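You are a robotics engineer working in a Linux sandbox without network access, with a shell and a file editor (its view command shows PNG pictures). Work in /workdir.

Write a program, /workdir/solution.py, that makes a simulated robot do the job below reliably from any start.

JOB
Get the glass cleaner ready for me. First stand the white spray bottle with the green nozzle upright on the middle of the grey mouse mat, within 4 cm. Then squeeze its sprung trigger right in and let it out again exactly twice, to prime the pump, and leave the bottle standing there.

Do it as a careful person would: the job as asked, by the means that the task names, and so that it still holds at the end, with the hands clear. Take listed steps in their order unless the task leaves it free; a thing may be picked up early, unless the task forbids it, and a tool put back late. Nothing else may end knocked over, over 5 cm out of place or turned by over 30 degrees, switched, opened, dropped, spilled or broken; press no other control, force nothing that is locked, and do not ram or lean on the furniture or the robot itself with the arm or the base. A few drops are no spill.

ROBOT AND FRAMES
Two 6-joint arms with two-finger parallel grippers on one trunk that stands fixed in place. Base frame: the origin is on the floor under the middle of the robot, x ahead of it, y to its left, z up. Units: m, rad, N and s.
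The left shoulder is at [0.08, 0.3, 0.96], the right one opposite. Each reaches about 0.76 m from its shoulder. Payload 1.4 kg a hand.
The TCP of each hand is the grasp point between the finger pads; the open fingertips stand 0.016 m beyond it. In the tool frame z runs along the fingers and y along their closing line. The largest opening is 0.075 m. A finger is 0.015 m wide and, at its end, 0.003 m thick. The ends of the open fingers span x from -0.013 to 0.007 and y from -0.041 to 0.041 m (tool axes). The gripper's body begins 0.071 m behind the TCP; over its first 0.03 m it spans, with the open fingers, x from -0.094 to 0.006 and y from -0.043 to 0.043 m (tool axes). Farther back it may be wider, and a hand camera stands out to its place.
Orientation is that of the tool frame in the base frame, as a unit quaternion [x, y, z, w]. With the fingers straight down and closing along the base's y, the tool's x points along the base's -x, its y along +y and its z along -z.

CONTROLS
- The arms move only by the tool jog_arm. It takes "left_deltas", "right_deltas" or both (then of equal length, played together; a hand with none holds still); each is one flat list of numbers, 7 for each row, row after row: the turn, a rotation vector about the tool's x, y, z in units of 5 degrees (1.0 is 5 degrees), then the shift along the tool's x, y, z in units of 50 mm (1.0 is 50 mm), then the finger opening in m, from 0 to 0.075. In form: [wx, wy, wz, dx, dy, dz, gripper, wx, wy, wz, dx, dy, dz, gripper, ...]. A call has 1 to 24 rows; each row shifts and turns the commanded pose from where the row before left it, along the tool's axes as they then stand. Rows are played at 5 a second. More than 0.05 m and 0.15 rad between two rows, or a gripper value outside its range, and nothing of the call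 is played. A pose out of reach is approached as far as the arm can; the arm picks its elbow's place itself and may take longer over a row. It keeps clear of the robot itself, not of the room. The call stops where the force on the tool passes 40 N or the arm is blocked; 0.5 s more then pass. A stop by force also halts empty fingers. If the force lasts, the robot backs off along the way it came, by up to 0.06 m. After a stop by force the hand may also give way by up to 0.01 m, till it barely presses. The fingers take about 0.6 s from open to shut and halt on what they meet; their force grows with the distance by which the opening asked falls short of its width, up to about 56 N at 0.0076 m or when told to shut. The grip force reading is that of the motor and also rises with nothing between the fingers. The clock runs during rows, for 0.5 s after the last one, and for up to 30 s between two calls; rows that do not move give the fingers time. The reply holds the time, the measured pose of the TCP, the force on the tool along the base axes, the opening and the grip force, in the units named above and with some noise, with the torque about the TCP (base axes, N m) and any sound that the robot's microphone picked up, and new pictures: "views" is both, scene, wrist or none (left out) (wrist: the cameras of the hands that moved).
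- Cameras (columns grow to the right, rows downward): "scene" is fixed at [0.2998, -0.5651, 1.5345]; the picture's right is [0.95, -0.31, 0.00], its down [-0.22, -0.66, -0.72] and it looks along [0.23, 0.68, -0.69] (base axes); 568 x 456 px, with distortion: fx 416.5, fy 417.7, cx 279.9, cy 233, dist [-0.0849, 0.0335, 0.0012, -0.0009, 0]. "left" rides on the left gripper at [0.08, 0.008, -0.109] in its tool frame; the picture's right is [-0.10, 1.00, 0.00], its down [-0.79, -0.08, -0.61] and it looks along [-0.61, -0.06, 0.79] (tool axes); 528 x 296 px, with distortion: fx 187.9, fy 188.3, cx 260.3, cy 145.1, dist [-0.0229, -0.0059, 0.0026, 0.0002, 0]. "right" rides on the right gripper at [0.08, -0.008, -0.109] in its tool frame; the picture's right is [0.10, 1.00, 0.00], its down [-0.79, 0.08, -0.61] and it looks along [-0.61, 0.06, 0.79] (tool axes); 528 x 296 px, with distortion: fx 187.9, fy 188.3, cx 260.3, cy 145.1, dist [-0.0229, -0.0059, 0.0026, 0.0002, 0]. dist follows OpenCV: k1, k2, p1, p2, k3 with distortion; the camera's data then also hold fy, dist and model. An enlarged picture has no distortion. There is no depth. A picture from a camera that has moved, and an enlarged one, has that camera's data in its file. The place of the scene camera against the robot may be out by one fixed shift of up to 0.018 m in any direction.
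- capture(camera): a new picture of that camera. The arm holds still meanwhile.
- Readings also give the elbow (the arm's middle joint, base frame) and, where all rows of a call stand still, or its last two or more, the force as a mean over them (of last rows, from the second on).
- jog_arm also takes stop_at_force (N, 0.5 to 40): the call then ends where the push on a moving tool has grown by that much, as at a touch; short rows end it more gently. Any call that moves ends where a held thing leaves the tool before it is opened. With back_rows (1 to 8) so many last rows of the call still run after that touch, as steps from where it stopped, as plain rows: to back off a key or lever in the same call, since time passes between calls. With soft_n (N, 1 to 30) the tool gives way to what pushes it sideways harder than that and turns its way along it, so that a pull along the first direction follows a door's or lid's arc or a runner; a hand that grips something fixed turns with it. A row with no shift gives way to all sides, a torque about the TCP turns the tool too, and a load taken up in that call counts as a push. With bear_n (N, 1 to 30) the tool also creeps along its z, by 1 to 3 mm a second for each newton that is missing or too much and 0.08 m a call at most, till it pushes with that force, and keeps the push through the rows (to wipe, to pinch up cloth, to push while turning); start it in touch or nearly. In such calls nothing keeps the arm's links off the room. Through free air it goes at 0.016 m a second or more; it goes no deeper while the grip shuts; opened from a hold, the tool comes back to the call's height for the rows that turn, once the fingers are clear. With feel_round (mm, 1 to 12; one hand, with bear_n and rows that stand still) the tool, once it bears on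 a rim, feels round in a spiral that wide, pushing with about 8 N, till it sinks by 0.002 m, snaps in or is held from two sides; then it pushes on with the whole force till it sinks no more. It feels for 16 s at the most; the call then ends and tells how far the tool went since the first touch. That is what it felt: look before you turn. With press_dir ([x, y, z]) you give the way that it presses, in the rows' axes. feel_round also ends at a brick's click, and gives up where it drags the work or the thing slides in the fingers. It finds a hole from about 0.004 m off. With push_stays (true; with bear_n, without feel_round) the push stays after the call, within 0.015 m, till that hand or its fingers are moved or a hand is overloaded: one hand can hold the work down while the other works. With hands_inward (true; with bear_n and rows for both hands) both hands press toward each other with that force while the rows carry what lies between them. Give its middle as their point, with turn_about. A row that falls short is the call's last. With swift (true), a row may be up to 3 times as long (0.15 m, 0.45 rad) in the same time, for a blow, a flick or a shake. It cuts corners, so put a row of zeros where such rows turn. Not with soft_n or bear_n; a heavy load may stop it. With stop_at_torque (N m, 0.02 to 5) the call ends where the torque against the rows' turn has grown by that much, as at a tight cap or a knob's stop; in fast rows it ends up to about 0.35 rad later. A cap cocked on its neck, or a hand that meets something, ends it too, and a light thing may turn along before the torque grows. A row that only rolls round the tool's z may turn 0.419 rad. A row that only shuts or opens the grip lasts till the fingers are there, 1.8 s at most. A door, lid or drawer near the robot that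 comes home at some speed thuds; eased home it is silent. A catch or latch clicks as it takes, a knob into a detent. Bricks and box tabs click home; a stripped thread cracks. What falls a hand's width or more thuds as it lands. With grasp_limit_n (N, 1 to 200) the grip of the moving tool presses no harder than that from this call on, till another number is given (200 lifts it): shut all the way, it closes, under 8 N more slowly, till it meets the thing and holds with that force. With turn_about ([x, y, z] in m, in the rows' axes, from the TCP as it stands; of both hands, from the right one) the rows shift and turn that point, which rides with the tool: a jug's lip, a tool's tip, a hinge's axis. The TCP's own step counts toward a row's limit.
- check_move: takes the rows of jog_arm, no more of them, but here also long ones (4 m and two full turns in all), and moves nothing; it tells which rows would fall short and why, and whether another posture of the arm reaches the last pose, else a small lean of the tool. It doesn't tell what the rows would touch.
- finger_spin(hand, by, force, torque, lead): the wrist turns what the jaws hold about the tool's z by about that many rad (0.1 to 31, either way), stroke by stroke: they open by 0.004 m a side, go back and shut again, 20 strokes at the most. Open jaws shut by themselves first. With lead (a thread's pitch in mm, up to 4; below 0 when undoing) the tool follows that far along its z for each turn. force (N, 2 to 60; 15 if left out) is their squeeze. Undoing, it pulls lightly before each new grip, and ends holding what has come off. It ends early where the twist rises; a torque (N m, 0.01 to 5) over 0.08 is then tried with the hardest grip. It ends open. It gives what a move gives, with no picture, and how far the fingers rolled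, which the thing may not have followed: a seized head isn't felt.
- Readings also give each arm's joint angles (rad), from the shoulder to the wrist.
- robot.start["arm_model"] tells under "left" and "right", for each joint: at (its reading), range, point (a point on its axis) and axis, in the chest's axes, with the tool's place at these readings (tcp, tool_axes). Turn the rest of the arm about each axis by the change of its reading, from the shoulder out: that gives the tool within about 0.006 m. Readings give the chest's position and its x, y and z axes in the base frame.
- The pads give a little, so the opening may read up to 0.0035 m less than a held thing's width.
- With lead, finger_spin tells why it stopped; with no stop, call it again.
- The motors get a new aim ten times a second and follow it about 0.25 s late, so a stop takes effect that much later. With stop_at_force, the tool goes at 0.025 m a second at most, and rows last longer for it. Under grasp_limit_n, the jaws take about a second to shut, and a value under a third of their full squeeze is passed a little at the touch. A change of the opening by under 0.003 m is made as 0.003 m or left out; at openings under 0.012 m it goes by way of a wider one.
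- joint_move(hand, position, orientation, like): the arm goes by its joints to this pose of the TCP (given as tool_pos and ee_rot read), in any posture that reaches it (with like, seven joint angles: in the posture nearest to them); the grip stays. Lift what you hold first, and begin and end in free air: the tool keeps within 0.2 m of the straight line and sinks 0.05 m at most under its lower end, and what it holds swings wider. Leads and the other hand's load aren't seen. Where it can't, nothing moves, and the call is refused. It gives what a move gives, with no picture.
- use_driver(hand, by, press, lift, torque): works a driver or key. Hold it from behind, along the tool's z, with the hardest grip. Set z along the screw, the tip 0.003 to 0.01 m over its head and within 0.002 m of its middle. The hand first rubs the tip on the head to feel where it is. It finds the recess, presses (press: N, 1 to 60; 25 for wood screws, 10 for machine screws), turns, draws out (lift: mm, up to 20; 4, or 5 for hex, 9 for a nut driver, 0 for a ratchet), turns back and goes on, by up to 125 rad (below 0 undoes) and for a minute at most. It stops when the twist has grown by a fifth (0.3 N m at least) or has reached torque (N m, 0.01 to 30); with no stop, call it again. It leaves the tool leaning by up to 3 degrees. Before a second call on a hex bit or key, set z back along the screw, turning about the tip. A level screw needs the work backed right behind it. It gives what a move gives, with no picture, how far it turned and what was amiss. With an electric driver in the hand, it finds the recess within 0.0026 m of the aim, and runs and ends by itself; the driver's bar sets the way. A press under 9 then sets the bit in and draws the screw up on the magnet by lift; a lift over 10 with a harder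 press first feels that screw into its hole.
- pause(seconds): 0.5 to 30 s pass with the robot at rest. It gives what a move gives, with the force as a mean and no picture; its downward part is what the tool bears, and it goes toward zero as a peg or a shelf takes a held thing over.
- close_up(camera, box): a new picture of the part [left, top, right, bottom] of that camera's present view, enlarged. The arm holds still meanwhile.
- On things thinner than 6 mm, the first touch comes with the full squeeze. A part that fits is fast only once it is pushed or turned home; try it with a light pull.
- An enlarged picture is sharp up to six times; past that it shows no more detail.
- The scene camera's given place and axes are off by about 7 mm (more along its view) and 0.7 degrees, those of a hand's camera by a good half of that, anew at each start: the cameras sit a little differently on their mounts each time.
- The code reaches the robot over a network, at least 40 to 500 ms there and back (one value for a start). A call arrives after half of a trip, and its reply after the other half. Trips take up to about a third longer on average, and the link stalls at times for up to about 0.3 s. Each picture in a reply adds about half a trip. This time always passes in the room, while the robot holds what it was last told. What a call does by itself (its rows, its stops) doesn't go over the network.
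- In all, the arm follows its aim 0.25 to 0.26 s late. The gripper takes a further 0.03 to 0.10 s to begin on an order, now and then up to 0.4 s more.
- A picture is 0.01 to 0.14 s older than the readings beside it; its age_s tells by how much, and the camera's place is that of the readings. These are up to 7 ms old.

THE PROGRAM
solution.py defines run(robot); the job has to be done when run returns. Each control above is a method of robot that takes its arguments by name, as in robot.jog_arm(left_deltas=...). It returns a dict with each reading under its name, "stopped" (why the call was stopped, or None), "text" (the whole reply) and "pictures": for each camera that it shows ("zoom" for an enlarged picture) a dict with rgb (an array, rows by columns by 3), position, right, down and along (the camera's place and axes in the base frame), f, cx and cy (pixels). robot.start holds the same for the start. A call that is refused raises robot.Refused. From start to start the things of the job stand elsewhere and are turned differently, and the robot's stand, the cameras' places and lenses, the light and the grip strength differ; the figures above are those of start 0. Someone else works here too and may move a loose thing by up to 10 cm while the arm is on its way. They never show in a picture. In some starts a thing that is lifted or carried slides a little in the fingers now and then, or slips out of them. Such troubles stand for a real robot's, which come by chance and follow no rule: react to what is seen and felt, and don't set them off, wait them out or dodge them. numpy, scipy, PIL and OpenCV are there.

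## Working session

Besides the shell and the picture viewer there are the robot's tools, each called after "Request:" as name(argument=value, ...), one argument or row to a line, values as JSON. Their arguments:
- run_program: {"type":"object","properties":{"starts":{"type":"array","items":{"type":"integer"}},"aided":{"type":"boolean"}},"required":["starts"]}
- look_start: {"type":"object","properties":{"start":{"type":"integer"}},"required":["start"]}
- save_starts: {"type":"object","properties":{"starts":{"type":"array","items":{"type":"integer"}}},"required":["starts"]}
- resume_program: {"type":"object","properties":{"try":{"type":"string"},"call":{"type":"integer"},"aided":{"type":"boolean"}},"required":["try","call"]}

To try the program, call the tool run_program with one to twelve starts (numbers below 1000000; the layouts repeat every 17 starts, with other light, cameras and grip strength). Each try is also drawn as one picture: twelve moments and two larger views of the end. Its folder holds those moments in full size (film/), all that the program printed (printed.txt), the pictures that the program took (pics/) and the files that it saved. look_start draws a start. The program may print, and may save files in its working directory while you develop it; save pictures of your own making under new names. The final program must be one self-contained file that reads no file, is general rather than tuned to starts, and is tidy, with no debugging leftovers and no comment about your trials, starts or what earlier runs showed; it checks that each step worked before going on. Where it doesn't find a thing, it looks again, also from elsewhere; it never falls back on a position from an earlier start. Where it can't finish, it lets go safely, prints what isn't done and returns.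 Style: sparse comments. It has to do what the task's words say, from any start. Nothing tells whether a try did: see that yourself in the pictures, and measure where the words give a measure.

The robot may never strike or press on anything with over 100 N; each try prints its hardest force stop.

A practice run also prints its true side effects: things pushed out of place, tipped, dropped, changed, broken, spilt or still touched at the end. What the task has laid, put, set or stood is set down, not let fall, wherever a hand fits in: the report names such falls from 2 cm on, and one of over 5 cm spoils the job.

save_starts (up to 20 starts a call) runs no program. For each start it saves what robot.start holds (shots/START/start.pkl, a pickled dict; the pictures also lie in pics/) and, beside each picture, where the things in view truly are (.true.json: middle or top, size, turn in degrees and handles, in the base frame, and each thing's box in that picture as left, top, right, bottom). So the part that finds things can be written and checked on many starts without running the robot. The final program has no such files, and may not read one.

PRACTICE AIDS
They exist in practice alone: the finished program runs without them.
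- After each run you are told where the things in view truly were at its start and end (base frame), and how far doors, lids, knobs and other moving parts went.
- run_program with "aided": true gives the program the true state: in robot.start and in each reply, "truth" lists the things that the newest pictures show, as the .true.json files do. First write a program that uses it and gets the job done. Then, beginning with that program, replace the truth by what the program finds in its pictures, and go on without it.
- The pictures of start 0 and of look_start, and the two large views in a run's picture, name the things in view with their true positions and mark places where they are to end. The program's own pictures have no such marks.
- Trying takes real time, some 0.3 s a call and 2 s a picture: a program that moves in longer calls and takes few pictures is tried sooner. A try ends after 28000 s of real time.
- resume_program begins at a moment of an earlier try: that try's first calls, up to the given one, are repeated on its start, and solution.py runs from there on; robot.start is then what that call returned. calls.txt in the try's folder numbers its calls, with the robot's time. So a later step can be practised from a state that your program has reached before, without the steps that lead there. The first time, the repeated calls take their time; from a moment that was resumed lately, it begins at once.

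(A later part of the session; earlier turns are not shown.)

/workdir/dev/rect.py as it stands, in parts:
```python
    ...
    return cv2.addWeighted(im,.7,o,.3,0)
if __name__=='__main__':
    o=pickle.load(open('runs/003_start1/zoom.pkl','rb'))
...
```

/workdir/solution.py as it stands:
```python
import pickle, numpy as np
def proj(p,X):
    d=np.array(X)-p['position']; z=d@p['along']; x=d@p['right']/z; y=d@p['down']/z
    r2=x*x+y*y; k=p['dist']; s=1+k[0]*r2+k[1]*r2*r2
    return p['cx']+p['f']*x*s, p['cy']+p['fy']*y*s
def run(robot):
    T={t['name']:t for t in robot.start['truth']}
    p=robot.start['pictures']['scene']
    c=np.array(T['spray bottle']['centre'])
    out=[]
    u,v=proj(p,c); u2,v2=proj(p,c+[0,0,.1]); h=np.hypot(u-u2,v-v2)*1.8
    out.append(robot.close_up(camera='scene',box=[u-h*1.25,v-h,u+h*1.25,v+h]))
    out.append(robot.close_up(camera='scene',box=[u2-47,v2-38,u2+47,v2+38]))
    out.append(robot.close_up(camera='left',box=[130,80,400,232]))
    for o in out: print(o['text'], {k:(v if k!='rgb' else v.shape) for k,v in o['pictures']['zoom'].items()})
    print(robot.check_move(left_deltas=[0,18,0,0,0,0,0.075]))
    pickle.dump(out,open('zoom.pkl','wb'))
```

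View /workdir/pics/r1.png

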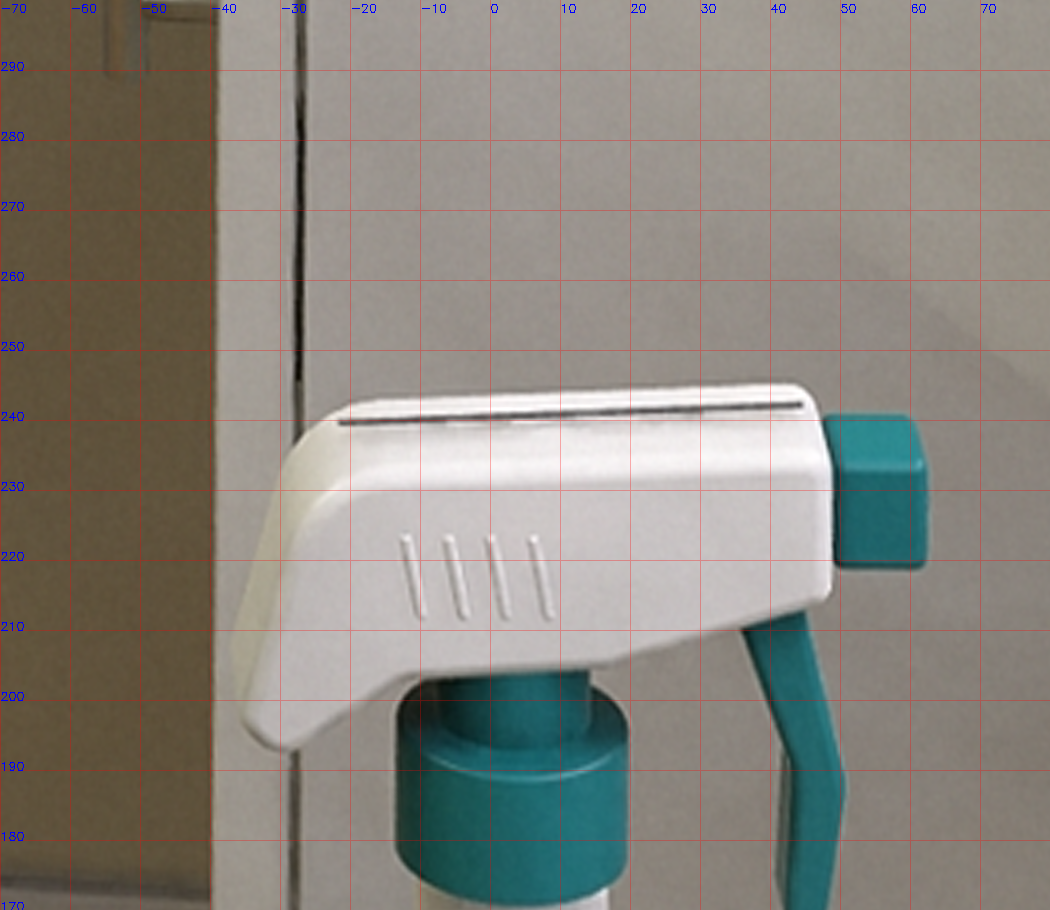

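View /workdir/pics/r0.png

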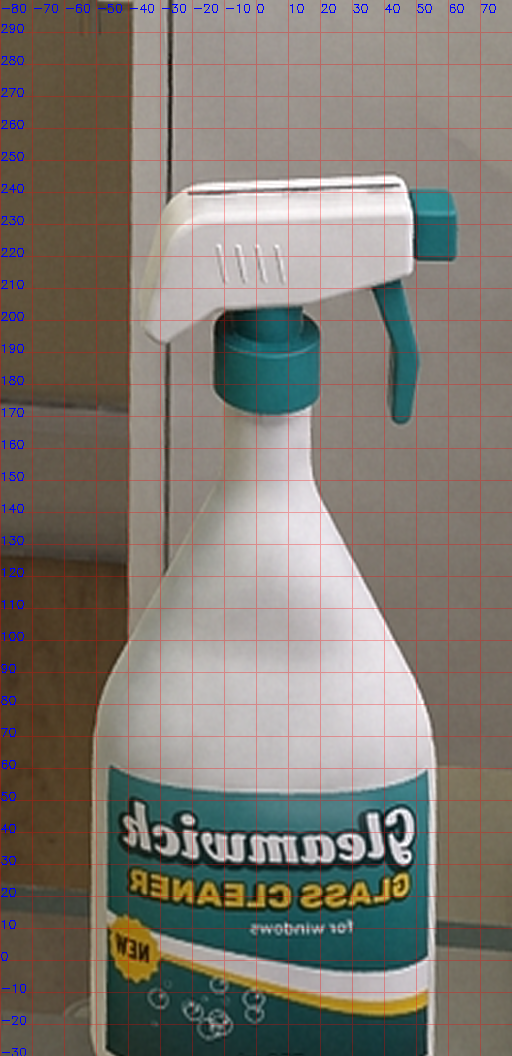

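```bash
cd /workdir; cat > dev/kin.py <<'EOF'
import pickle
import numpy as np, cv2
from scipy.spatial.transform import Rotation as Rot
np.set_printoptions(precision=4,suppress=True,linewidth=160)

def frame(R=np.eye(3), p=(0, 0, 0)):
    T = np.eye(4); T[:3, :3] = R; T[:3, 3] = p
    return T
def inv(T):
    return frame(T[:3, :3].T, -T[:3, :3].T @ T[:3, 3])
def rot(v):
    return cv2.Rodrigues(np.asarray(v, float))[0]
def rotvec(R):
    return Rot.from_matrix(R).as_rotvec()
def level(yaw, pitch=0.0):
    return rot([0, 0, yaw]) @ rot([0, np.pi / 2 + pitch, 0])

class Kin:
    def __init__(s, start, side):
        m = start['arm_model'][side]
        s.at = np.array(m['at']); s.lo, s.hi = np.array(m['range']).T
        s.pt = np.array(m['point']) + start['chest position']; s.ax = np.array(m['axis'])
        s.T0 = frame(Rot.from_matrix(np.array(m['tool_axes']).T).as_matrix(), np.array(m['tcp']) + start['chest position'])
    def fk(s, q):
        T = np.eye(4); P = []; A = []
        for i in range(7):
            P.append(T[:3, :3] @ s.pt[i] + T[:3, 3]); A.append(T[:3, :3] @ s.ax[i])
            R = rot(s.ax[i] * (q[i] - s.at[i]))
            T = T @ frame(R, s.pt[i] - R @ s.pt[i])
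        return T @ s.T0, np.array(P), np.array(A)
    def ik(s, T, q):
        q = np.array(q, float)
        for _ in range(60):
            F, P, A = s.fk(q)
            e = np.r_[T[:3, 3] - F[:3, 3], 0.2 * rotvec(T[:3, :3] @ F[:3, :3].T)]
            if np.linalg.norm(e) < 2e-4: return q
            J = np.vstack([np.cross(A, F[:3, 3] - P).T, 0.2 * A.T])
            d = J.T @ np.linalg.solve(J @ J.T + 1e-4 * np.eye(6), e)
            q = np.clip(q + d * min(1, 0.4 / np.abs(d).max()), s.lo, s.hi)
        return None
def proj(p,X):
    d=np.array(X)-p['position']; z=d@p['along']; x=d@p['right']/z; y=d@p['down']/z
    if 'dist' in p:
        r2=x*x+y*y; k=p['dist']; s=1+k[0]*r2+k[1]*r2*r2
        x,y=x*s+2*k[2]*x*y+k[3]*(r2+2*x*x), y*s+k[2]*(r2+2*y*y)+2*k[3]*x*y
    return p['cx']+p['f']*x, p['cy']+p.get('fy',p['f'])*y
EOF
cat > dev/reach.py <<'EOF'
from kin import *
import json
for i in range(17):
    s=pickle.load(open(f'../shots/{i}/start.pkl','rb'))
    T={}
    for c in ['scene','left','right']:
        for t in json.load(open(f'../shots/{i}/pics/000_{c}.true.json'))['things']: T.setdefault(t['name'],t)
    b=T['spray bottle']; m=T['mouse mat']
    print('==',i,'nozzle',(b['yaw']+360)%360-180, b['centre'][:2], m['centre'][:2])
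    for side in ['left','right']:
        k=Kin(s,side); out=[]
        for pitch in (0,20):
          for pos in (b['centre'],m['centre']):
            ok=[]
            for yaw in range(-120,121,5):
                q=k.ik(frame(level(np.radians(yaw),np.radians(pitch)),[pos[0],pos[1],1.0]),[0,.8,0,1.6,-.5,1.57,0])
                if q is not None and q[3]>0.55 and np.all(np.delete(np.minimum(q-k.lo,k.hi-q),2)>0.1): ok.append(yaw)
            out.append((min(ok),max(ok),len(ok)*5-5==max(ok)-min(ok)) if ok else None)
        print('  ',side,out)
k=Kin(s,'right')
for x in np.arange(.35,.86,.05):
    print(x,k.ik(frame(level(0),[x,-.3,1.0]),[0,.8,0,1.6,-.5,1.57,0]))
EOF
cd dev; time python3 reach.py
```

```text
== 0 nozzle -63.0 [0.736, 0.059] [0.511, 0.288]
   left [(-55, 15, True), (-60, 55, True), None, (-70, 70, True)]
   right [None, (30, 75, True), None, None]
== 1 nozzle -6.0 [0.654, -0.092] [0.502, 0.199]
   left [(-70, 5, True), (-70, 45, True), (-40, -25, True), (-85, 60, True)]
   right [(-45, 85, True), (-10, 105, True), (-30, 70, True), (10, 85, True)]
== 2 nozzle 0.0 [0.71, -0.129] [0.521, 0.106]
   left [None, (-85, 40, True), None, (-95, 45, True)]
   right [(-40, 70, True), (-25, 105, True), (-20, 50, True), (-10, 95, True)]
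== 3 nozzle 30.0 [0.692, -0.116] [0.498, 0.096]
   left [(-45, -20, True), (-85, 35, True), None, (-95, 45, True)]
   right [(-45, 75, True), (-20, 105, True), (-25, 55, True), (-15, 100, True)]
== 4 nozzle -76.0 [0.627, -0.145] [0.541, 0.181]
   left [(-75, -5, True), (-75, 45, True), None, (-85, 55, True)]
   right [(-50, 80, True), (-5, 95, True), (-45, 75, True), (15, 75, True)]
== 5 nozzle -36.0 [0.692, -0.049] [0.491, 0.174]
   left [(-65, 5, True), (-75, 40, True), None, (-85, 55, True)]
   right [(-30, 75, True), (-15, 115, True), (-10, 55, True), (0, 95, True)]
== 6 nozzle 94.0 [0.752, -0.185] [0.444, -0.043]
   left [None, (-105, 20, True), None, (-110, 25, True)]
   right [(-35, 55, True), (-25, 95, True), (-10, 25, True), (-35, 105, True)]
== 7 nozzle -25.0 [0.711, -0.118] [0.496, 0.113]
   left [None, (-85, 35, True), None, (-95, 45, True)]
   right [(-35, 70, True), (-20, 105, True), (-15, 50, True), (-15, 100, True)]
== 8 nozzle 68.0 [0.692, -0.104] [0.519, 0.229]
   left [(-50, -15, True), (-70, 50, True), None, (-80, 60, True)]
   right [(-40, 75, True), (5, 95, True), (-20, 55, True), (30, 70, True)]
== 9 nozzle -105.0 [0.654, -0.14] [0.54, 0.141]
   left [(-60, -10, True), (-80, 40, True), None, (-90, 50, True)]
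   right [(-50, 80, True), (-20, 105, True), (-40, 70, True), (0, 85, True)]
== 10 nozzle 77.0 [0.677, -0.077] [0.554, 0.207]
   left [(-65, 0, True), (-70, 50, True), None, (-80, 60, True)]
   right [(-40, 80, True), (5, 85, True), (-20, 60, True), (35, 55, True)]
== 11 nozzle -91.0 [0.729, -0.046] [0.58, 0.17]
   left [(-45, -10, True), (-75, 50, True), None, (-80, 55, True)]
   right [(-15, 60, True), (0, 85, True), None, (25, 60, True)]
== 12 nozzle -27.0 [0.694, -0.085] [0.519, 0.141]
   left [(-55, -5, True), (-80, 40, True), None, (-90, 50, True)]
   right [(-35, 75, True), (-20, 110, True), (-15, 55, True), (-5, 90, True)]
== 13 nozzle 10.0 [0.685, -0.082] [0.491, 0.216]
   left [(-60, 0, True), (-70, 45, True), None, (-80, 60, True)]
   right [(-40, 75, True), (-5, 105, True), (-20, 60, True), (15, 85, True)]
== 14 nozzle 49.0 [0.752, -0.033] [0.519, 0.232]
   left [None, (-65, 50, True), None, (-80, 60, True)]
   right [(-5, 45, True), (5, 90, True), None, (30, 65, True)]
== 15 nozzle 75.0 [0.742, -0.036] [0.547, 0.118]
   left [(-35, -20, True), (-80, 40, True), None, (-90, 50, True)]
   right [(-10, 50, True), (-25, 105, True), None, (-5, 85, True)]
== 16 nozzle -16.0 [0.691, -0.103] [0.498, 0.167]
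   left [(-50, -15, True), (-75, 40, True), None, (-90, 55, True)]
   right [(-40, 75, True), (-20, 110, True), (-20, 55, True), (0, 95, True)]
0.35 [-0.0003 -0.929   0.      3.0374 -0.5375  1.5705 -0.0001]
0.39999999999999997 [-0.0002 -0.488   0.      2.9314 -0.8724  1.5706 -0.0001]
0.44999999999999996 [-0.0001 -0.1993  0.      2.7754 -1.0052  1.5706 -0.0001]
0.49999999999999994 [-0.0001  0.0103  0.      2.5948 -1.0346  1.5706 -0.0001]
0.5499999999999999 [-0.0001  0.1845  0.      2.3957 -1.0093  1.5707 -0.0001]
0.5999999999999999 [-0.0001  0.3419  0.      2.1804 -0.9514  1.5707 -0.0001]
0.6499999999999999 [-0.0001  0.4955  0.      1.9434 -0.8679  1.5707 -0.0001]
0.7 [-0.0001  0.6546  0.      1.6764 -0.7601  1.5707 -0.0001]
0.7499999999999999 [-0.0001  0.833   0.      1.3576 -0.6197  1.5707 -0.0001]
0.7999999999999998 [-0.      1.0656  0.      0.9196 -0.4145  1.5707 -0.0001]
0.8499999999999999 None
real	1m54.266s
user	1m52.541s
sys	0m0.210s
```

```bash
cd /workdir; cat > dev/arm0.py <<'EOF'

class Arm:
    def __init__(s, robot, side):
        s.robot, s.side = robot, side
        s.kin = Kin(robot.start, side); s.r = robot.start; s.grip = 0.075
    def get(s, k): return np.array(s.r[s.side + '_' + k])
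    @property
    def q(s): return s.get('joint angles')
    @property
    def T(s):
        p = s.get('tool_pos'); return frame(Rot.from_quat(s.get('ee_rot')).as_matrix(), p)
    def play(s, poses, grips=None, **kw):
        rows = []
        for i, (A, B) in enumerate(zip(poses, poses[1:])):
            D = inv(A) @ B
            rows.append([*(rotvec(D[:3, :3]) / np.radians(5)), *(D[:3, 3] / 0.05), s.grip if grips is None else grips[i]])
        for i in range(0, len(rows), 24):
            s.r = s.robot.jog_arm(**{s.side + '_deltas': [float(v) for r in rows[i:i + 24] for v in r]}, **kw)
            if s.r['stopped']: print('STOP', s.r['stopped']); break
        return s.r
    def swing(s, T):
        q0 = s.q; q1 = s.kin.ik(T, [0, .8, 0, 1.6, -.5, 1.57, 0])
        n = int(np.abs(q1 - q0).max() / 0.08) + 1
        s.play([s.kin.fk(q0 + (q1 - q0) * t)[0] for t in np.linspace(0, 1, n + 1)])
    def line(s, T, step=0.02, **kw):
        A = s.T; w = rotvec(A[:3, :3].T @ T[:3, :3]); d = T[:3, 3] - A[:3, 3]
        n = int(max(np.linalg.norm(d) / step, np.linalg.norm(w) / 0.08)) + 1
        return s.play([frame(A[:3, :3] @ rot(w * t), A[:3, 3] + d * t) for t in np.linspace(0, 1, n + 1)], **kw)
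    def err(s, T):
        return np.r_[(s.T[:3, 3] - T[:3, 3]) * 1000, np.degrees(rotvec(s.T[:3, :3] @ T[:3, :3].T))]
    def show(s, T, tag=''):
        print(tag, 't', s.r['clock'], 'err', np.round(s.err(T), 1), 'F', s.get('wrist_force'), 'w', s.get('grip_width'), s.get('finger_force'))
    def fingers(s, w, n=2, **kw):
        s.grip = w; return s.play([s.T] * (n + 1), **kw)
def zoom(robot, cam, pic, X, half):
    u, v = proj(pic, X); H, W = pic['rgb'].shape[:2]
    hw = half; hh = half * H / W
    u = np.clip(u, hw, W - hw); v = np.clip(v, hh, H - hh)
    return robot.close_up(camera=cam, box=[float(u - hw), float(v - hh), float(u + hw), float(v + hh)])
EOF
cat > dev/e1.py <<'EOF'

def run(robot):
    Tr={t['name']:t for t in robot.start['truth']}
    b=Tr['spray bottle']; nz=np.radians(b['yaw']+180); n=np.array([np.cos(nz),np.sin(nz),0])
    axis=np.array(b['centre'])-0.003*n; axis[2]=0.8
    a=Arm(robot,'right'); log=[]
    sc=robot.start['pictures']['scene']
    for yaw,back,pitch in [(30,.2,0),(30,.1,0),(75,.1,0),(-30,.1,0),(30,.12,25)]:
        R=level(np.radians(yaw),np.radians(pitch)); T=frame(R,axis+[0,0,.2]-back*R[:,2])
        if back==.2: a.swing(T)
        else: a.line(T)
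        a.show(T,'go')
        for k in range(3):
            a.line(T); a.show(T,'  fix')
        r=robot.capture(camera='right'); log.append(r)
        log.append(zoom(robot,'right',r['pictures']['right'],axis+[0,0,.21],110))
        log.append(zoom(robot,'scene',sc,a.T[:3,3],70))
    print(a.r['text'])
    pickle.dump(log,open('log.pkl','wb'))
EOF
cat dev/kin.py dev/arm0.py dev/e1.py > solution.py
```

```text
(no output)
```

Request:
run_program(
  starts=[1],
  aided=true,
)

```text
start 1: the program ran to its end; ended at 32 s after 36 calls; force stops 0; side effects: none; picture: runs/004_start1/film.png
truly, at the start (base frame, m): spray bottle middle [0.654, -0.092, 0.935], turned 174.0 degrees; mouse mat middle [0.502, 0.199, 0.802], turned 88.0 degrees; spray bottle trigger middle [0.691, -0.096, 1.025], turned to -0.0 degrees (shut 0.0, open 20.0); dial middle [0.78, 0.34, 0.848], turned to 0.0 degrees (shut 0.0, open 355.0); timer middle [0.78, 0.34, 0.817], turned -100.0 degrees; mobile phone middle [0.75, 0.108, 0.805], turned -115.0 degrees; yellow order book cover middle [0.651, 0.101, 0.63], turned to -0.0 degrees (shut 0.0, open 185.0); yellow order book middle [0.647, 0.1, 0.625], turned -6.0 degrees
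truly, at the end (base frame, m): spray bottle middle [0.654, -0.092, 0.935], turned 174.0 degrees; mouse mat middle [0.502, 0.199, 0.802], turned 88.0 degrees; spray bottle trigger middle [0.691, -0.096, 1.025], turned to -0.0 degrees (shut 0.0, open 20.0); red hardback notebook middle [0.89, -0.228, 0.864], turned 0.0 degrees; plastic folder middle [0.892, -0.203, 0.851], turned 0.0 degrees; dial middle [0.78, 0.34, 0.848], turned to 0.0 degrees (shut 0.0, open 355.0); red hardback notebook cover middle [0.893, -0.234, 0.865], turned to -0.0 degrees (shut 0.0, open 185.0); maroon notebook middle [0.894, -0.211, 0.849], turned 0.0 degrees; timer middle [0.78, 0.34, 0.817], turned -100.0 degrees; mobile phone middle [0.75, 0.108, 0.805], turned -115.0 degrees; maroon notebook cover middle [0.898, -0.217, 0.85], turned to 0.0 degrees (shut 0.0, open 180.0); lilac notebook middle [0.891, -0.249, 0.85], turned -1.0 degrees; lilac notebook cover middle [0.898, -0.259, 0.848], turned to 0.0 degrees (shut 0.0, open 180.0); white notebook middle [0.893, -0.283, 0.843], turned 0.0 degrees; yellow order book cover middle [0.651, 0.101, 0.63], turned to -0.0 degrees (shut 0.0, open 185.0); yellow order book middle [0.647, 0.1, 0.625], turned -6.0 degrees
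truly, parts that move: spray bottle trigger turns from 0 (shut) to 20 (open) degrees: -0 at the start, -0 to -0 on the way, -0 at the end; dial turns from 0 (shut) to 355 (open) degrees: 0 at the start, 0 to 0 on the way, 0 at the end; yellow order book cover turns from 0 (shut) to 185 (open) degrees: -0 at the start, -0 to -0 on the way, -0 at the end; red hardback notebook cover turns from 0 (shut) to 185 (open) degrees: -0 at the start, -0 to -0 on the way, -0 at the end; maroon notebook cover turns from 0 (shut) to 180 (open) degrees: 0 at the start, 0 to 0 on the way, 0 at the end; lilac notebook cover turns from 0 (shut) to 180 (open) degrees: 0 at the start, 0 to 0 on the way, 0 at the end; white notebook cover turns from 0 (shut) to 180 (open) degrees: 0 at the start, 0 to 0 on the way, 0 at the end; tablet cover turns from 0 (shut) to 180 (open) degrees: -0 at the start, -0 to -0 on the way, -0 at the end
go t 6.4 err [ 1.4 -1.6 -3.7 -0.3  0.8 -0.6] F [ 3.8  0.3 -1.3] w 0.0749 0.0
  fix t 7.2 err [-0.1  0.5  1.5 -0.  -0.3  0.3] F [ 2.2 -0.3 -0.9] w 0.0749 0.2
  fix t 7.9 err [-0.   0.4  2.  -0.1 -0.4  0.3] F [2.6 0.2 0.3] w 0.0749 0.0
  fix t 8.7 err [-0.9 -0.1  0.2  0.  -0.1  0.2] F [0.  0.5 1.8] w 0.0749 0.0
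go t 10.7 err [-2.2 -1.   3.5  0.3 -0.7  0.2] F [-5.6 -0.7  1.2] w 0.0749 0.0
  fix t 11.5 err [-0.   0.5 -0.3  0.1  0.1 -0.3] F [-1.7 -0.4  1.3] w 0.0749 0.0
  fix t 12.2 err [ 0.2  0.6  0.   0.1  0.1 -0.3] F [-4.1 -1.3  0.8] w 0.0749 0.1
  fix t 13.1 err [-0.4  0.3 -2.3  0.   0.5  0.2] F [-2.6 -0.4  2.4] w 0.0749 0.0
go t 16.1 err [-0.2  1.8  4.2 -0.  -0.5 -0.1] F [-8.7  1.6  0. ] w 0.0749 0.1
  fix t 16.9 err [ 0.7  1.  -0.5 -0.   0.   0.2] F [-6.5  1.5  0.4] w 0.0749 0.0
  fix t 17.6 err [ 0.6 -0.  -0.4 -0.  -0.1  0.2] F [-4.8  0.7  0.5] w 0.0749 0.0
  fix t 18.5 err [ 0.8 -0.2 -2.5  0.   0.1 -0.2] F [-6.5  1.7  0.5] w 0.0749 0.0
go t 23.9 err [ 0.4 -3.9  2.8  0.4  0.4 -0.1] F [-5.3 -6.   1.1] w 0.0749 0.1
  fix t 24.7 err [-0.9 -0.5 -2.4 -0.2  0.6  0. ] F [-4.3 -4.5  1.2] w 0.0749 0.2
  fix t 25.4 err [-0.   0.5  0.4 -0.3 -0.2  0.1] F [-1.7 -1.8  1.4] w 0.0749 0.0
  fix t 26.2 err [ 0.2  0.5  0.6 -0.2 -0.2  0. ] F [-2.6 -3.7  0.9] w 0.0749 0.0
go t 30.0 err [-0.9  3.  -4.7  0.5 -0.1 -0.3] F [-0.1  0.8 -2. ] w 0.0749 0.0
  fix t 30.8 err [-0.4  0.2  0.9 -0.  -0.1  0.1] F [-4.9 -0.7 -3.4] w 0.0749 0.0
  fix t 31.5 err [-0.5  0.1  0.8 -0.  -0.1  0.1] F [-2.1 -0.1 -0.1] w 0.0749 0.0
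  fix t 32.3 err [-0.4 -0.1  0.7 -0.1  0.   0.1] F [-4.1 -0.3 -1.6] w 0.0749 0.0
clock: 32.3
left_tool_pos: [0.3946, 0.3033, 0.8899]
left_ee_rot: [0.0, 1.0, 0.004, -0.004]
left_wrist_force: [0.2, 0.2, -0.5]
left_wrist_torque: [-0.02, 0.03, -0.01]
left_grip_width: 0.0749
left_finger_force: 0.1
left_joint angles: [-0.005, 0.461, 0.0, 1.618, 1.073, 1.58, -0.005]
left_elbow: [0.1971, 0.3011, 1.1961]
right_tool_pos: [0.5564, -0.1462, 1.0514]
right_ee_rot: [-0.219, 0.815, 0.139, 0.519]
right_wrist_force: [-4.1, -0.3, -1.6]
right_wrist_torque: [0.07, 0.01, -0.04]
right_grip_width: 0.0749
right_finger_force: 0.0
right_joint angles: [0.225, 0.208, 0.0, 1.7, 0.117, 1.3, -0.131]
right_elbow: [0.133, -0.2829, 1.218]
right joints allow a turn about the tool's z of: [2.094, -1.92]
chest position: [0.0, 0.0, 0.9601]
chest axes: [[1.0, 0.0, 0.0], [0.0, 1.0, 0.0], [0.0, 0.0, 1.0]]
```

```bash
cd /workdir; cat > dev/sheet.py <<'EOF'
import sys,glob,cv2,numpy as np
def sheet(ims,cols,out,w=None,h=None):
    W=w or max(i.shape[1] for i in ims); H=h or max(i.shape[0] for i in ims)
    rows=(len(ims)+cols-1)//cols
    S=np.zeros((H*rows,W*cols,3),'u1')
    for k,im in enumerate(ims):
        s=min(W/im.shape[1],H/im.shape[0],1 if w is None else 9)
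        if s!=1: im=cv2.resize(im,None,fx=s,fy=s,interpolation=cv2.INTER_AREA)[:H,:W]
        S[k//cols*H:k//cols*H+im.shape[0],k%cols*W:k%cols*W+im.shape[1]]=im
    cv2.imwrite(out,S)
if __name__=='__main__':
    cols=int(sys.argv[1]); out=sys.argv[2]; ims=[]
    for f in sys.argv[3:]:
        im=cv2.imread(f); cv2.putText(im,f.split('/')[-1][:-4],(4,14),0,.5,(0,0,255)); ims.append(im)
    sheet(ims,cols,out)
EOF
ls runs/004_start1/pics/*.png; python3 dev/sheet.py 3 pics/a.png $(ls runs/004_start1/pics/*.png | tail -15 | head -9);  python3 dev/sheet.py 3 pics/b.png $(ls runs/004_start1/pics/*.png | tail -6)
```

```text
runs/004_start1/pics/000_left.png
runs/004_start1/pics/000_right.png
runs/004_start1/pics/000_scene.png
runs/004_start1/pics/007_right.png
runs/004_start1/pics/008_zoom.png
runs/004_start1/pics/009_zoom.png
runs/004_start1/pics/015_right.png
runs/004_start1/pics/016_zoom.png
runs/004_start1/pics/017_zoom.png
runs/004_start1/pics/023_right.png
runs/004_start1/pics/024_zoom.png
runs/004_start1/pics/025_zoom.png
runs/004_start1/pics/031_right.png
runs/004_start1/pics/032_zoom.png
runs/004_start1/pics/033_zoom.png
runs/004_start1/pics/039_right.png
runs/004_start1/pics/040_zoom.png
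runs/004_start1/pics/041_zoom.png
```

View /workdir/pics/a.png

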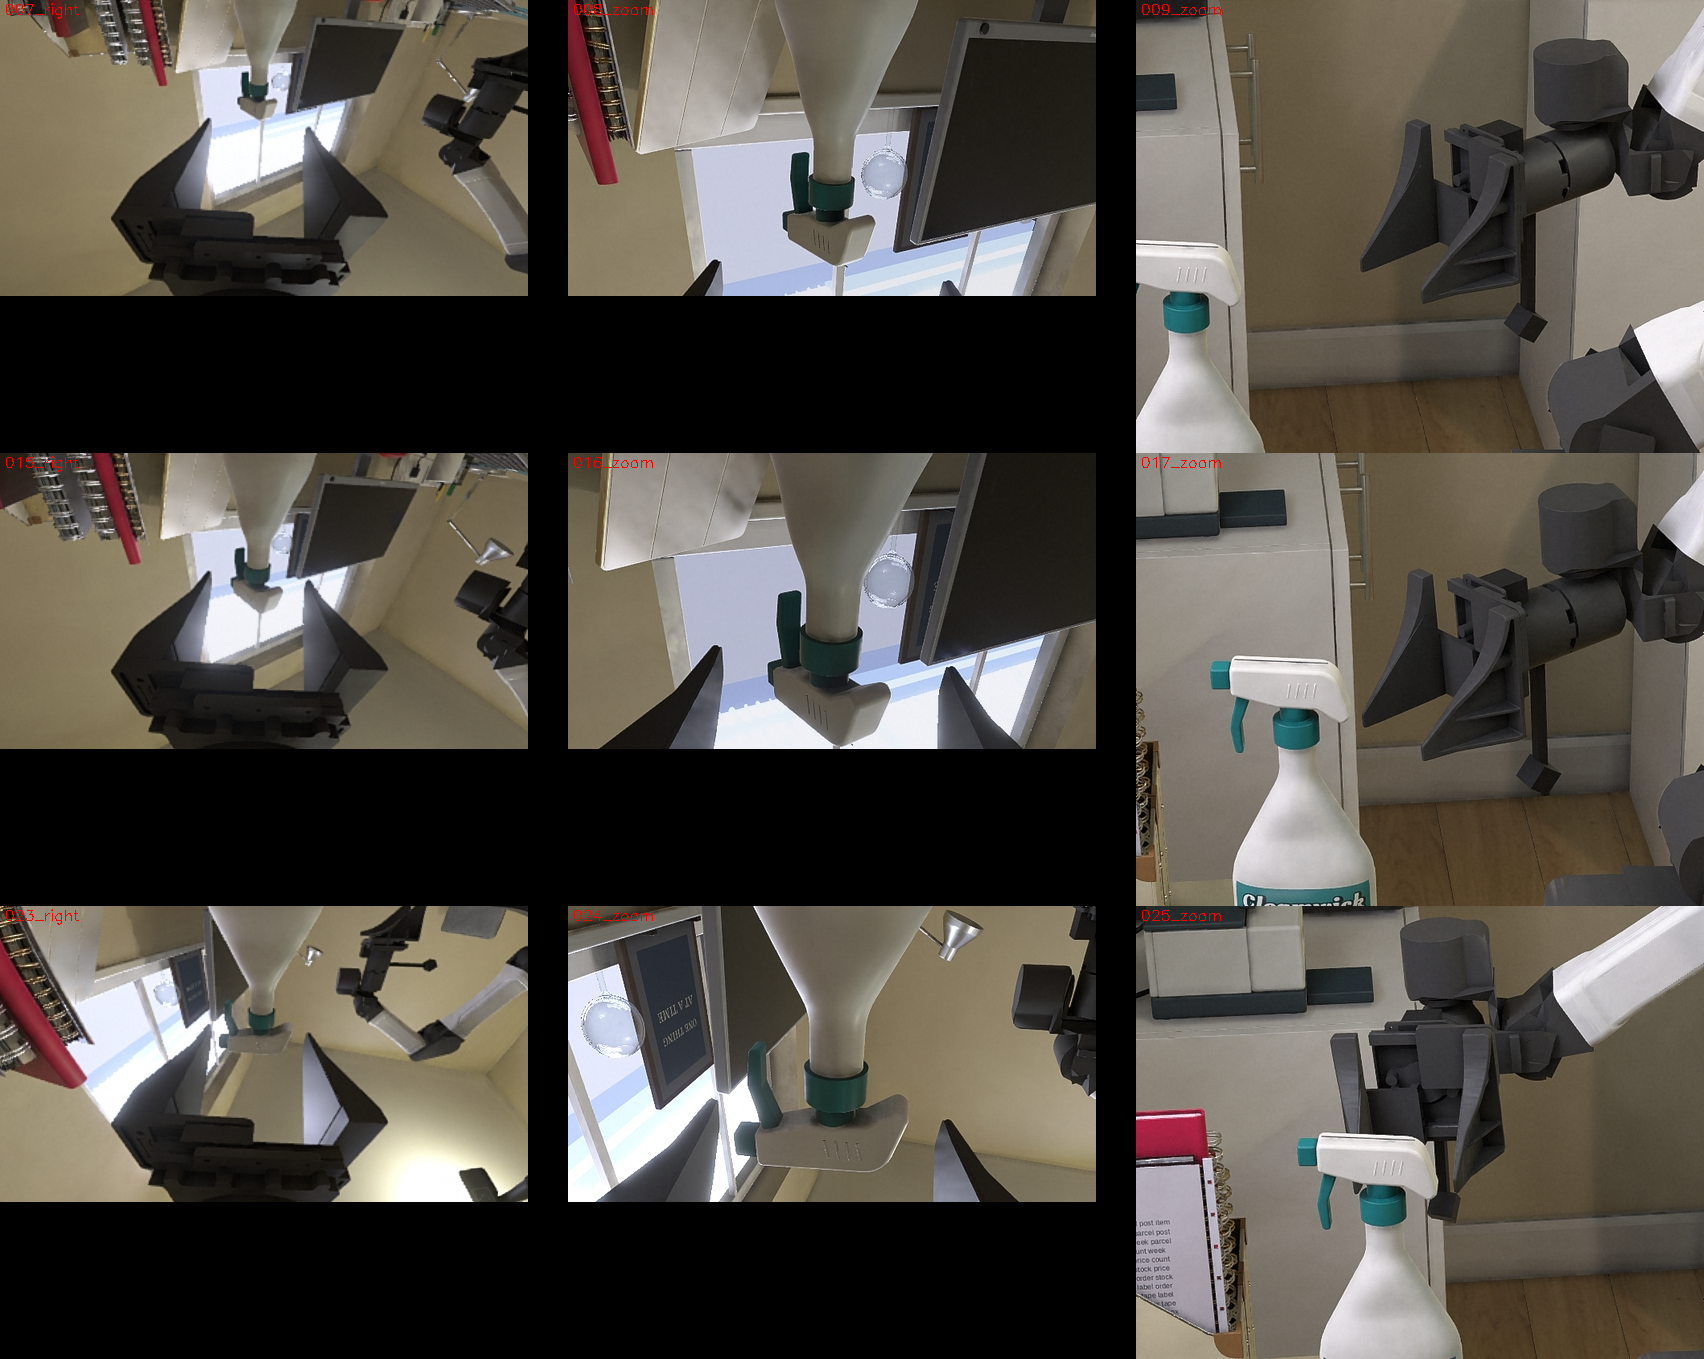

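View /workdir/pics/b.png

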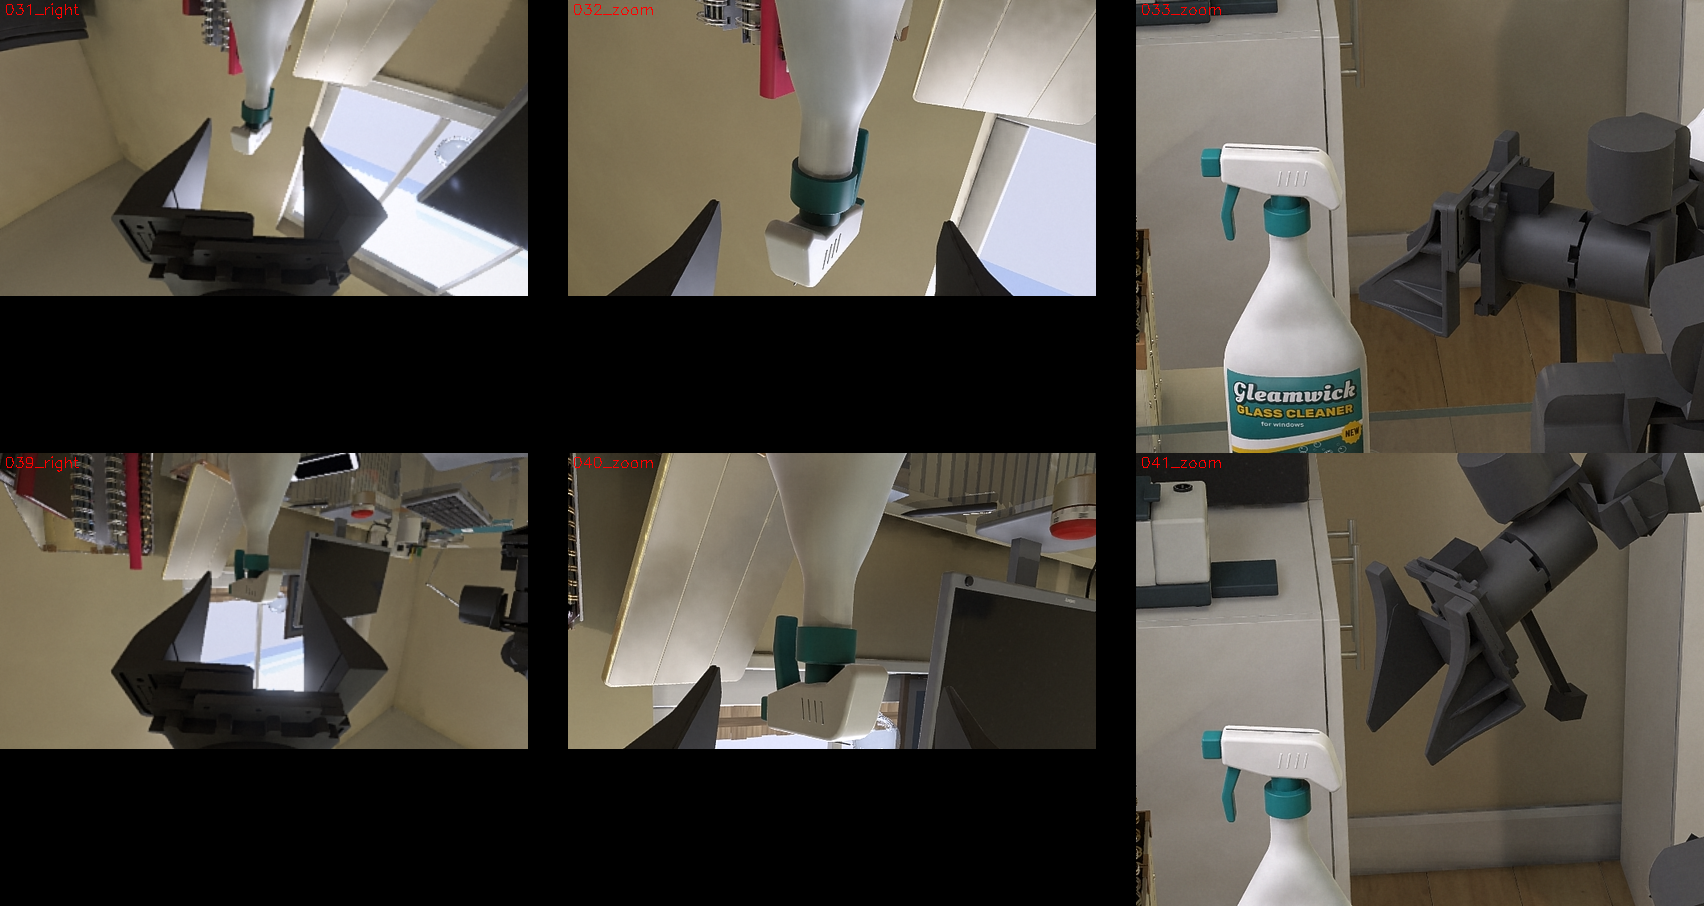

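```bash
cd /workdir/dev; cat > fing.py <<'EOF'
from kin import *
from sheet import sheet
log=pickle.load(open('../runs/004_start1/log.pkl','rb'))
def rectp(p,O,A,B,ur,vr,s,step=0.01):
    U,V=np.meshgrid(np.arange(ur[0],ur[1],1/s),np.arange(vr[0],vr[1],1/s))
    u,v=proj(p,O+U[...,None]*A+V[...,None]*B)
    im=cv2.remap(p['rgb'][...,::-1].copy(),u.astype('f4'),v.astype('f4'),cv2.INTER_CUBIC)
    im=np.clip(255*(im/255.)**.6,0,255).astype('u1')
    o=im.copy()
    for uu in np.arange(np.ceil(ur[0]/step)*step,ur[1],step):
        x=int(round((uu-ur[0])*s)); cv2.line(o,(x,0),(x,im.shape[0]),(0,0,255),1); cv2.putText(im,'%d'%round(uu*1000),(x,12),0,.4,(255,0,0))
    for zz in np.arange(np.ceil(vr[0]/step)*step,vr[1],step):
        y=int(round((zz-vr[0])*s)); cv2.line(o,(0,y),(im.shape[1],y),(0,0,255),1); cv2.putText(im,'%d'%round(zz*1000),(0,y),0,.4,(255,0,0))
    return cv2.addWeighted(im,.7,o,.3,0)
ims=[]
for i,j,sy in [(3,5,-1),(12,14,-1)]:
    r=log[i]; R=Rot.from_quat(r['right_ee_rot']).as_matrix(); t=np.array(r['right_tool_pos'])
    ims.append(rectp(log[j]['pictures']['zoom'],t+sy*.0375*R[:,1],R[:,2],R[:,0],(-.1,.04),(-.09,.06),4000))
r=log[9]; R=Rot.from_quat(r['right_ee_rot']).as_matrix(); t=np.array(r['right_tool_pos'])
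for sy in (-1,1):
    ims.append(rectp(r['pictures']['right'],t+sy*.0375*R[:,1],R[:,2],R[:,0],(-.1,.04),(-.09,.06),4000))
ims.append(rectp(r['pictures']['right'],t+.006*R[:,0],R[:,1],-R[:,2],(-.07,.07),(-.04,.11),4000))
sheet(ims,3,'../pics/a.png')
EOF
python3 fing.py
```

```text
Traceback (most recent call last):
  File "/workdir/dev/fing.py", line 17, in <module>
    r=log[i]; R=Rot.from_quat(r['right_ee_rot']).as_matrix(); t=np.array(r['right_tool_pos'])
                              ~^^^^^^^^^^^^^^^^
KeyError: 'right_ee_rot'
```

View /workdir/pics/a.png

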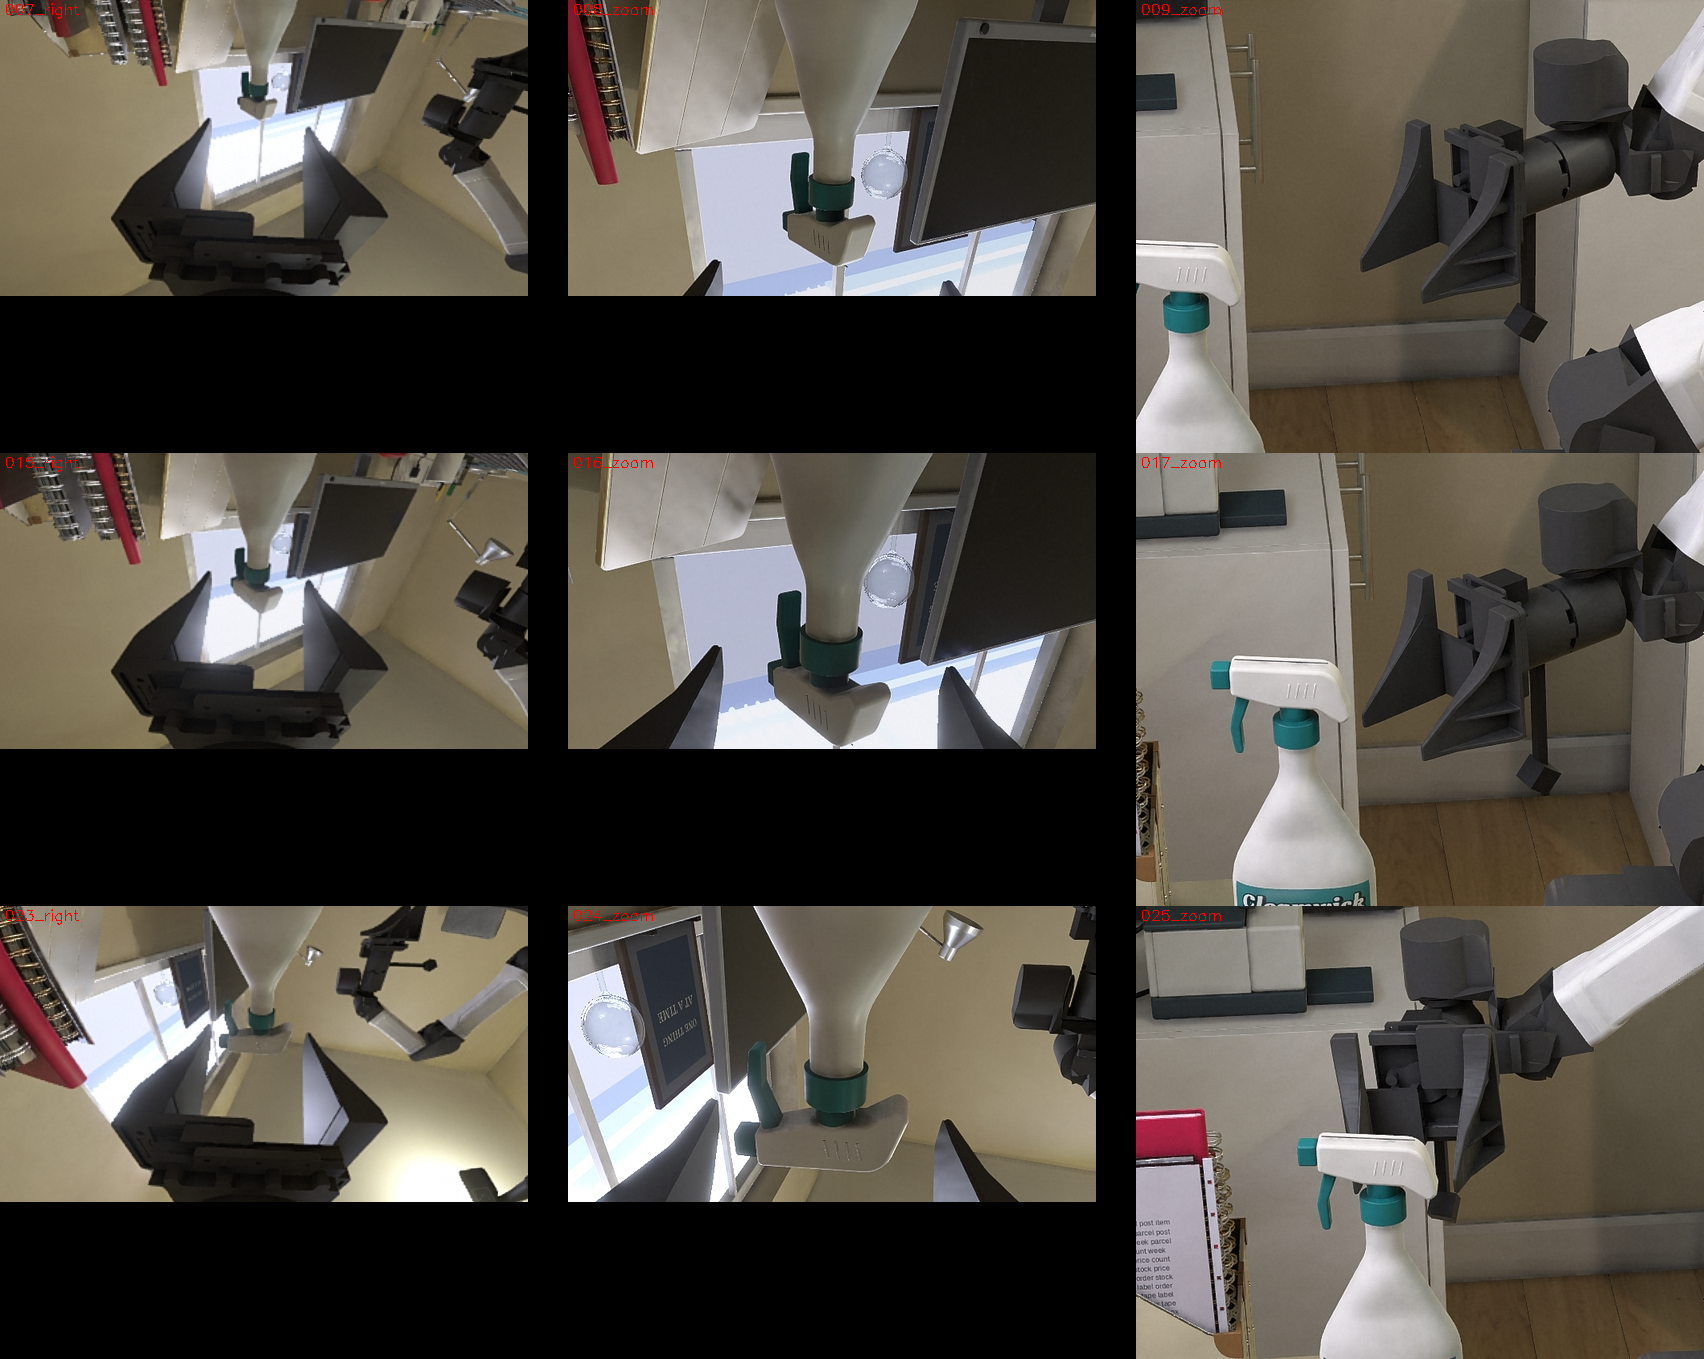

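```bash
cd /workdir/dev; cat >> kin.py <<'EOF'
def camT(p):
    return frame(np.array([p['right'],p['down'],p['along']]).T,p['position'])
EOF
python3 - <<'EOF'
from kin import *
for i in range(0,17,2):
    s=pickle.load(open(f'../shots/{i}/start.pkl','rb'))
    for side in ('left','right'):
        p=s['pictures'][side]
        M=inv(frame(Rot.from_quat(s[side+'_ee_rot']).as_matrix(),s[side+'_tool_pos']))@camT(p)
        print(i,side,M[:3,3],np.degrees(rotvec(M[:3,:3])),p['f'],p['fy'],p['cx'],p['cy'],p['dist'],p['rgb'].shape)
EOF
python3 - <<'EOF'
s=open('fing.py').read()
s=s.replace("ims=[]","""ims=[]
st=pickle.load(open('../shots/1/start.pkl','rb'))
M=inv(frame(Rot.from_quat(st['right_ee_rot']).as_matrix(),st['right_tool_pos']))@camT(st['pictures']['right'])
def tool(r):
    T=camT(r['pictures']['right'])@inv(M); return T[:3,:3],T[:3,3]
""").replace("R=Rot.from_quat(r['right_ee_rot']).as_matrix(); t=np.array(r['right_tool_pos'])","R,t=tool(r)")
open('fing.py','w').write(s)
EOF
python3 fing.py
```

```text
0 left [ 0.0805  0.0066 -0.1082] [-28.5985 -31.4027  91.7098] 187.9 188.3 260.3 145.1 [-0.0229 -0.0059  0.0026  0.0002  0.    ] (296, 528, 3)
0 right [ 0.0798 -0.0079 -0.1079] [-30.6461 -27.6021  81.0403] 187.9 188.3 260.3 145.1 [-0.0229 -0.0059  0.0026  0.0002  0.    ] (296, 528, 3)
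2 left [ 0.0807  0.0083 -0.1084] [-28.3728 -31.2807  91.615 ] 187.9 188.3 260.3 145.1 [-0.0229 -0.0059  0.0026  0.0002  0.    ] (296, 528, 3)
2 right [ 0.0802 -0.0078 -0.1078] [-30.4957 -27.6496  80.9957] 187.9 188.3 260.3 145.1 [-0.0229 -0.0059  0.0026  0.0002  0.    ] (296, 528, 3)
4 left [ 0.0809  0.0075 -0.1083] [-28.402  -31.2892  91.8528] 187.9 188.3 260.3 145.1 [-0.0229 -0.0059  0.0026  0.0002  0.    ] (296, 528, 3)
4 right [ 0.0804 -0.0081 -0.1076] [-30.6936 -27.6286  81.2182] 187.9 188.3 260.3 145.1 [-0.0229 -0.0059  0.0026  0.0002  0.    ] (296, 528, 3)
6 left [ 0.0805  0.0086 -0.1084] [-28.3271 -31.4192  91.7313] 187.9 188.3 260.3 145.1 [-0.0229 -0.0059  0.0026  0.0002  0.    ] (296, 528, 3)
6 right [ 0.0802 -0.0076 -0.1083] [-30.5215 -27.787   81.1089] 187.9 188.3 260.3 145.1 [-0.0229 -0.0059  0.0026  0.0002  0.    ] (296, 528, 3)
8 left [ 0.0803  0.0088 -0.1086] [-28.3982 -31.3646  91.7477] 187.9 188.3 260.3 145.1 [-0.0229 -0.0059  0.0026  0.0002  0.    ] (296, 528, 3)
8 right [ 0.0801 -0.0074 -0.1082] [-30.5751 -27.7158  81.0315] 187.9 188.3 260.3 145.1 [-0.0229 -0.0059  0.0026  0.0002  0.    ] (296, 528, 3)
10 left [ 0.0809  0.0085 -0.1086] [-28.4521 -31.3528  91.6631] 187.9 188.3 260.3 145.1 [-0.0229 -0.0059  0.0026  0.0002  0.    ] (296, 528, 3)
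10 right [ 0.0803 -0.0074 -0.1079] [-30.5352 -27.755   81.13  ] 187.9 188.3 260.3 145.1 [-0.0229 -0.0059  0.0026  0.0002  0.    ] (296, 528, 3)
12 left [ 0.0812  0.0069 -0.1081] [-28.4771 -31.3283  91.7179] 187.9 188.3 260.3 145.1 [-0.0229 -0.0059  0.0026  0.0002  0.    ] (296, 528, 3)
12 right [ 0.0802 -0.0082 -0.1075] [-30.5935 -27.6962  81.1234] 187.9 188.3 260.3 145.1 [-0.0229 -0.0059  0.0026  0.0002  0.    ] (296, 528, 3)
14 left [ 0.0798  0.009  -0.1086] [-28.4335 -31.2508  91.7583] 187.9 188.3 260.3 145.1 [-0.0229 -0.0059  0.0026  0.0002  0.    ] (296, 528, 3)
14 right [ 0.0801 -0.0074 -0.1081] [-30.5477 -27.721   81.1474] 187.9 188.3 260.3 145.1 [-0.0229 -0.0059  0.0026  0.0002  0.    ] (296, 528, 3)
16 left [ 0.0801  0.0086 -0.1081] [-28.4895 -31.3427  91.7586] 187.9 188.3 260.3 145.1 [-0.0229 -0.0059  0.0026  0.0002  0.    ] (296, 528, 3)
16 right [ 0.08   -0.0079 -0.1076] [-30.7227 -27.7402  81.0792] 187.9 188.3 260.3 145.1 [-0.0229 -0.0059  0.0026  0.0002  0.    ] (296, 528, 3)
```

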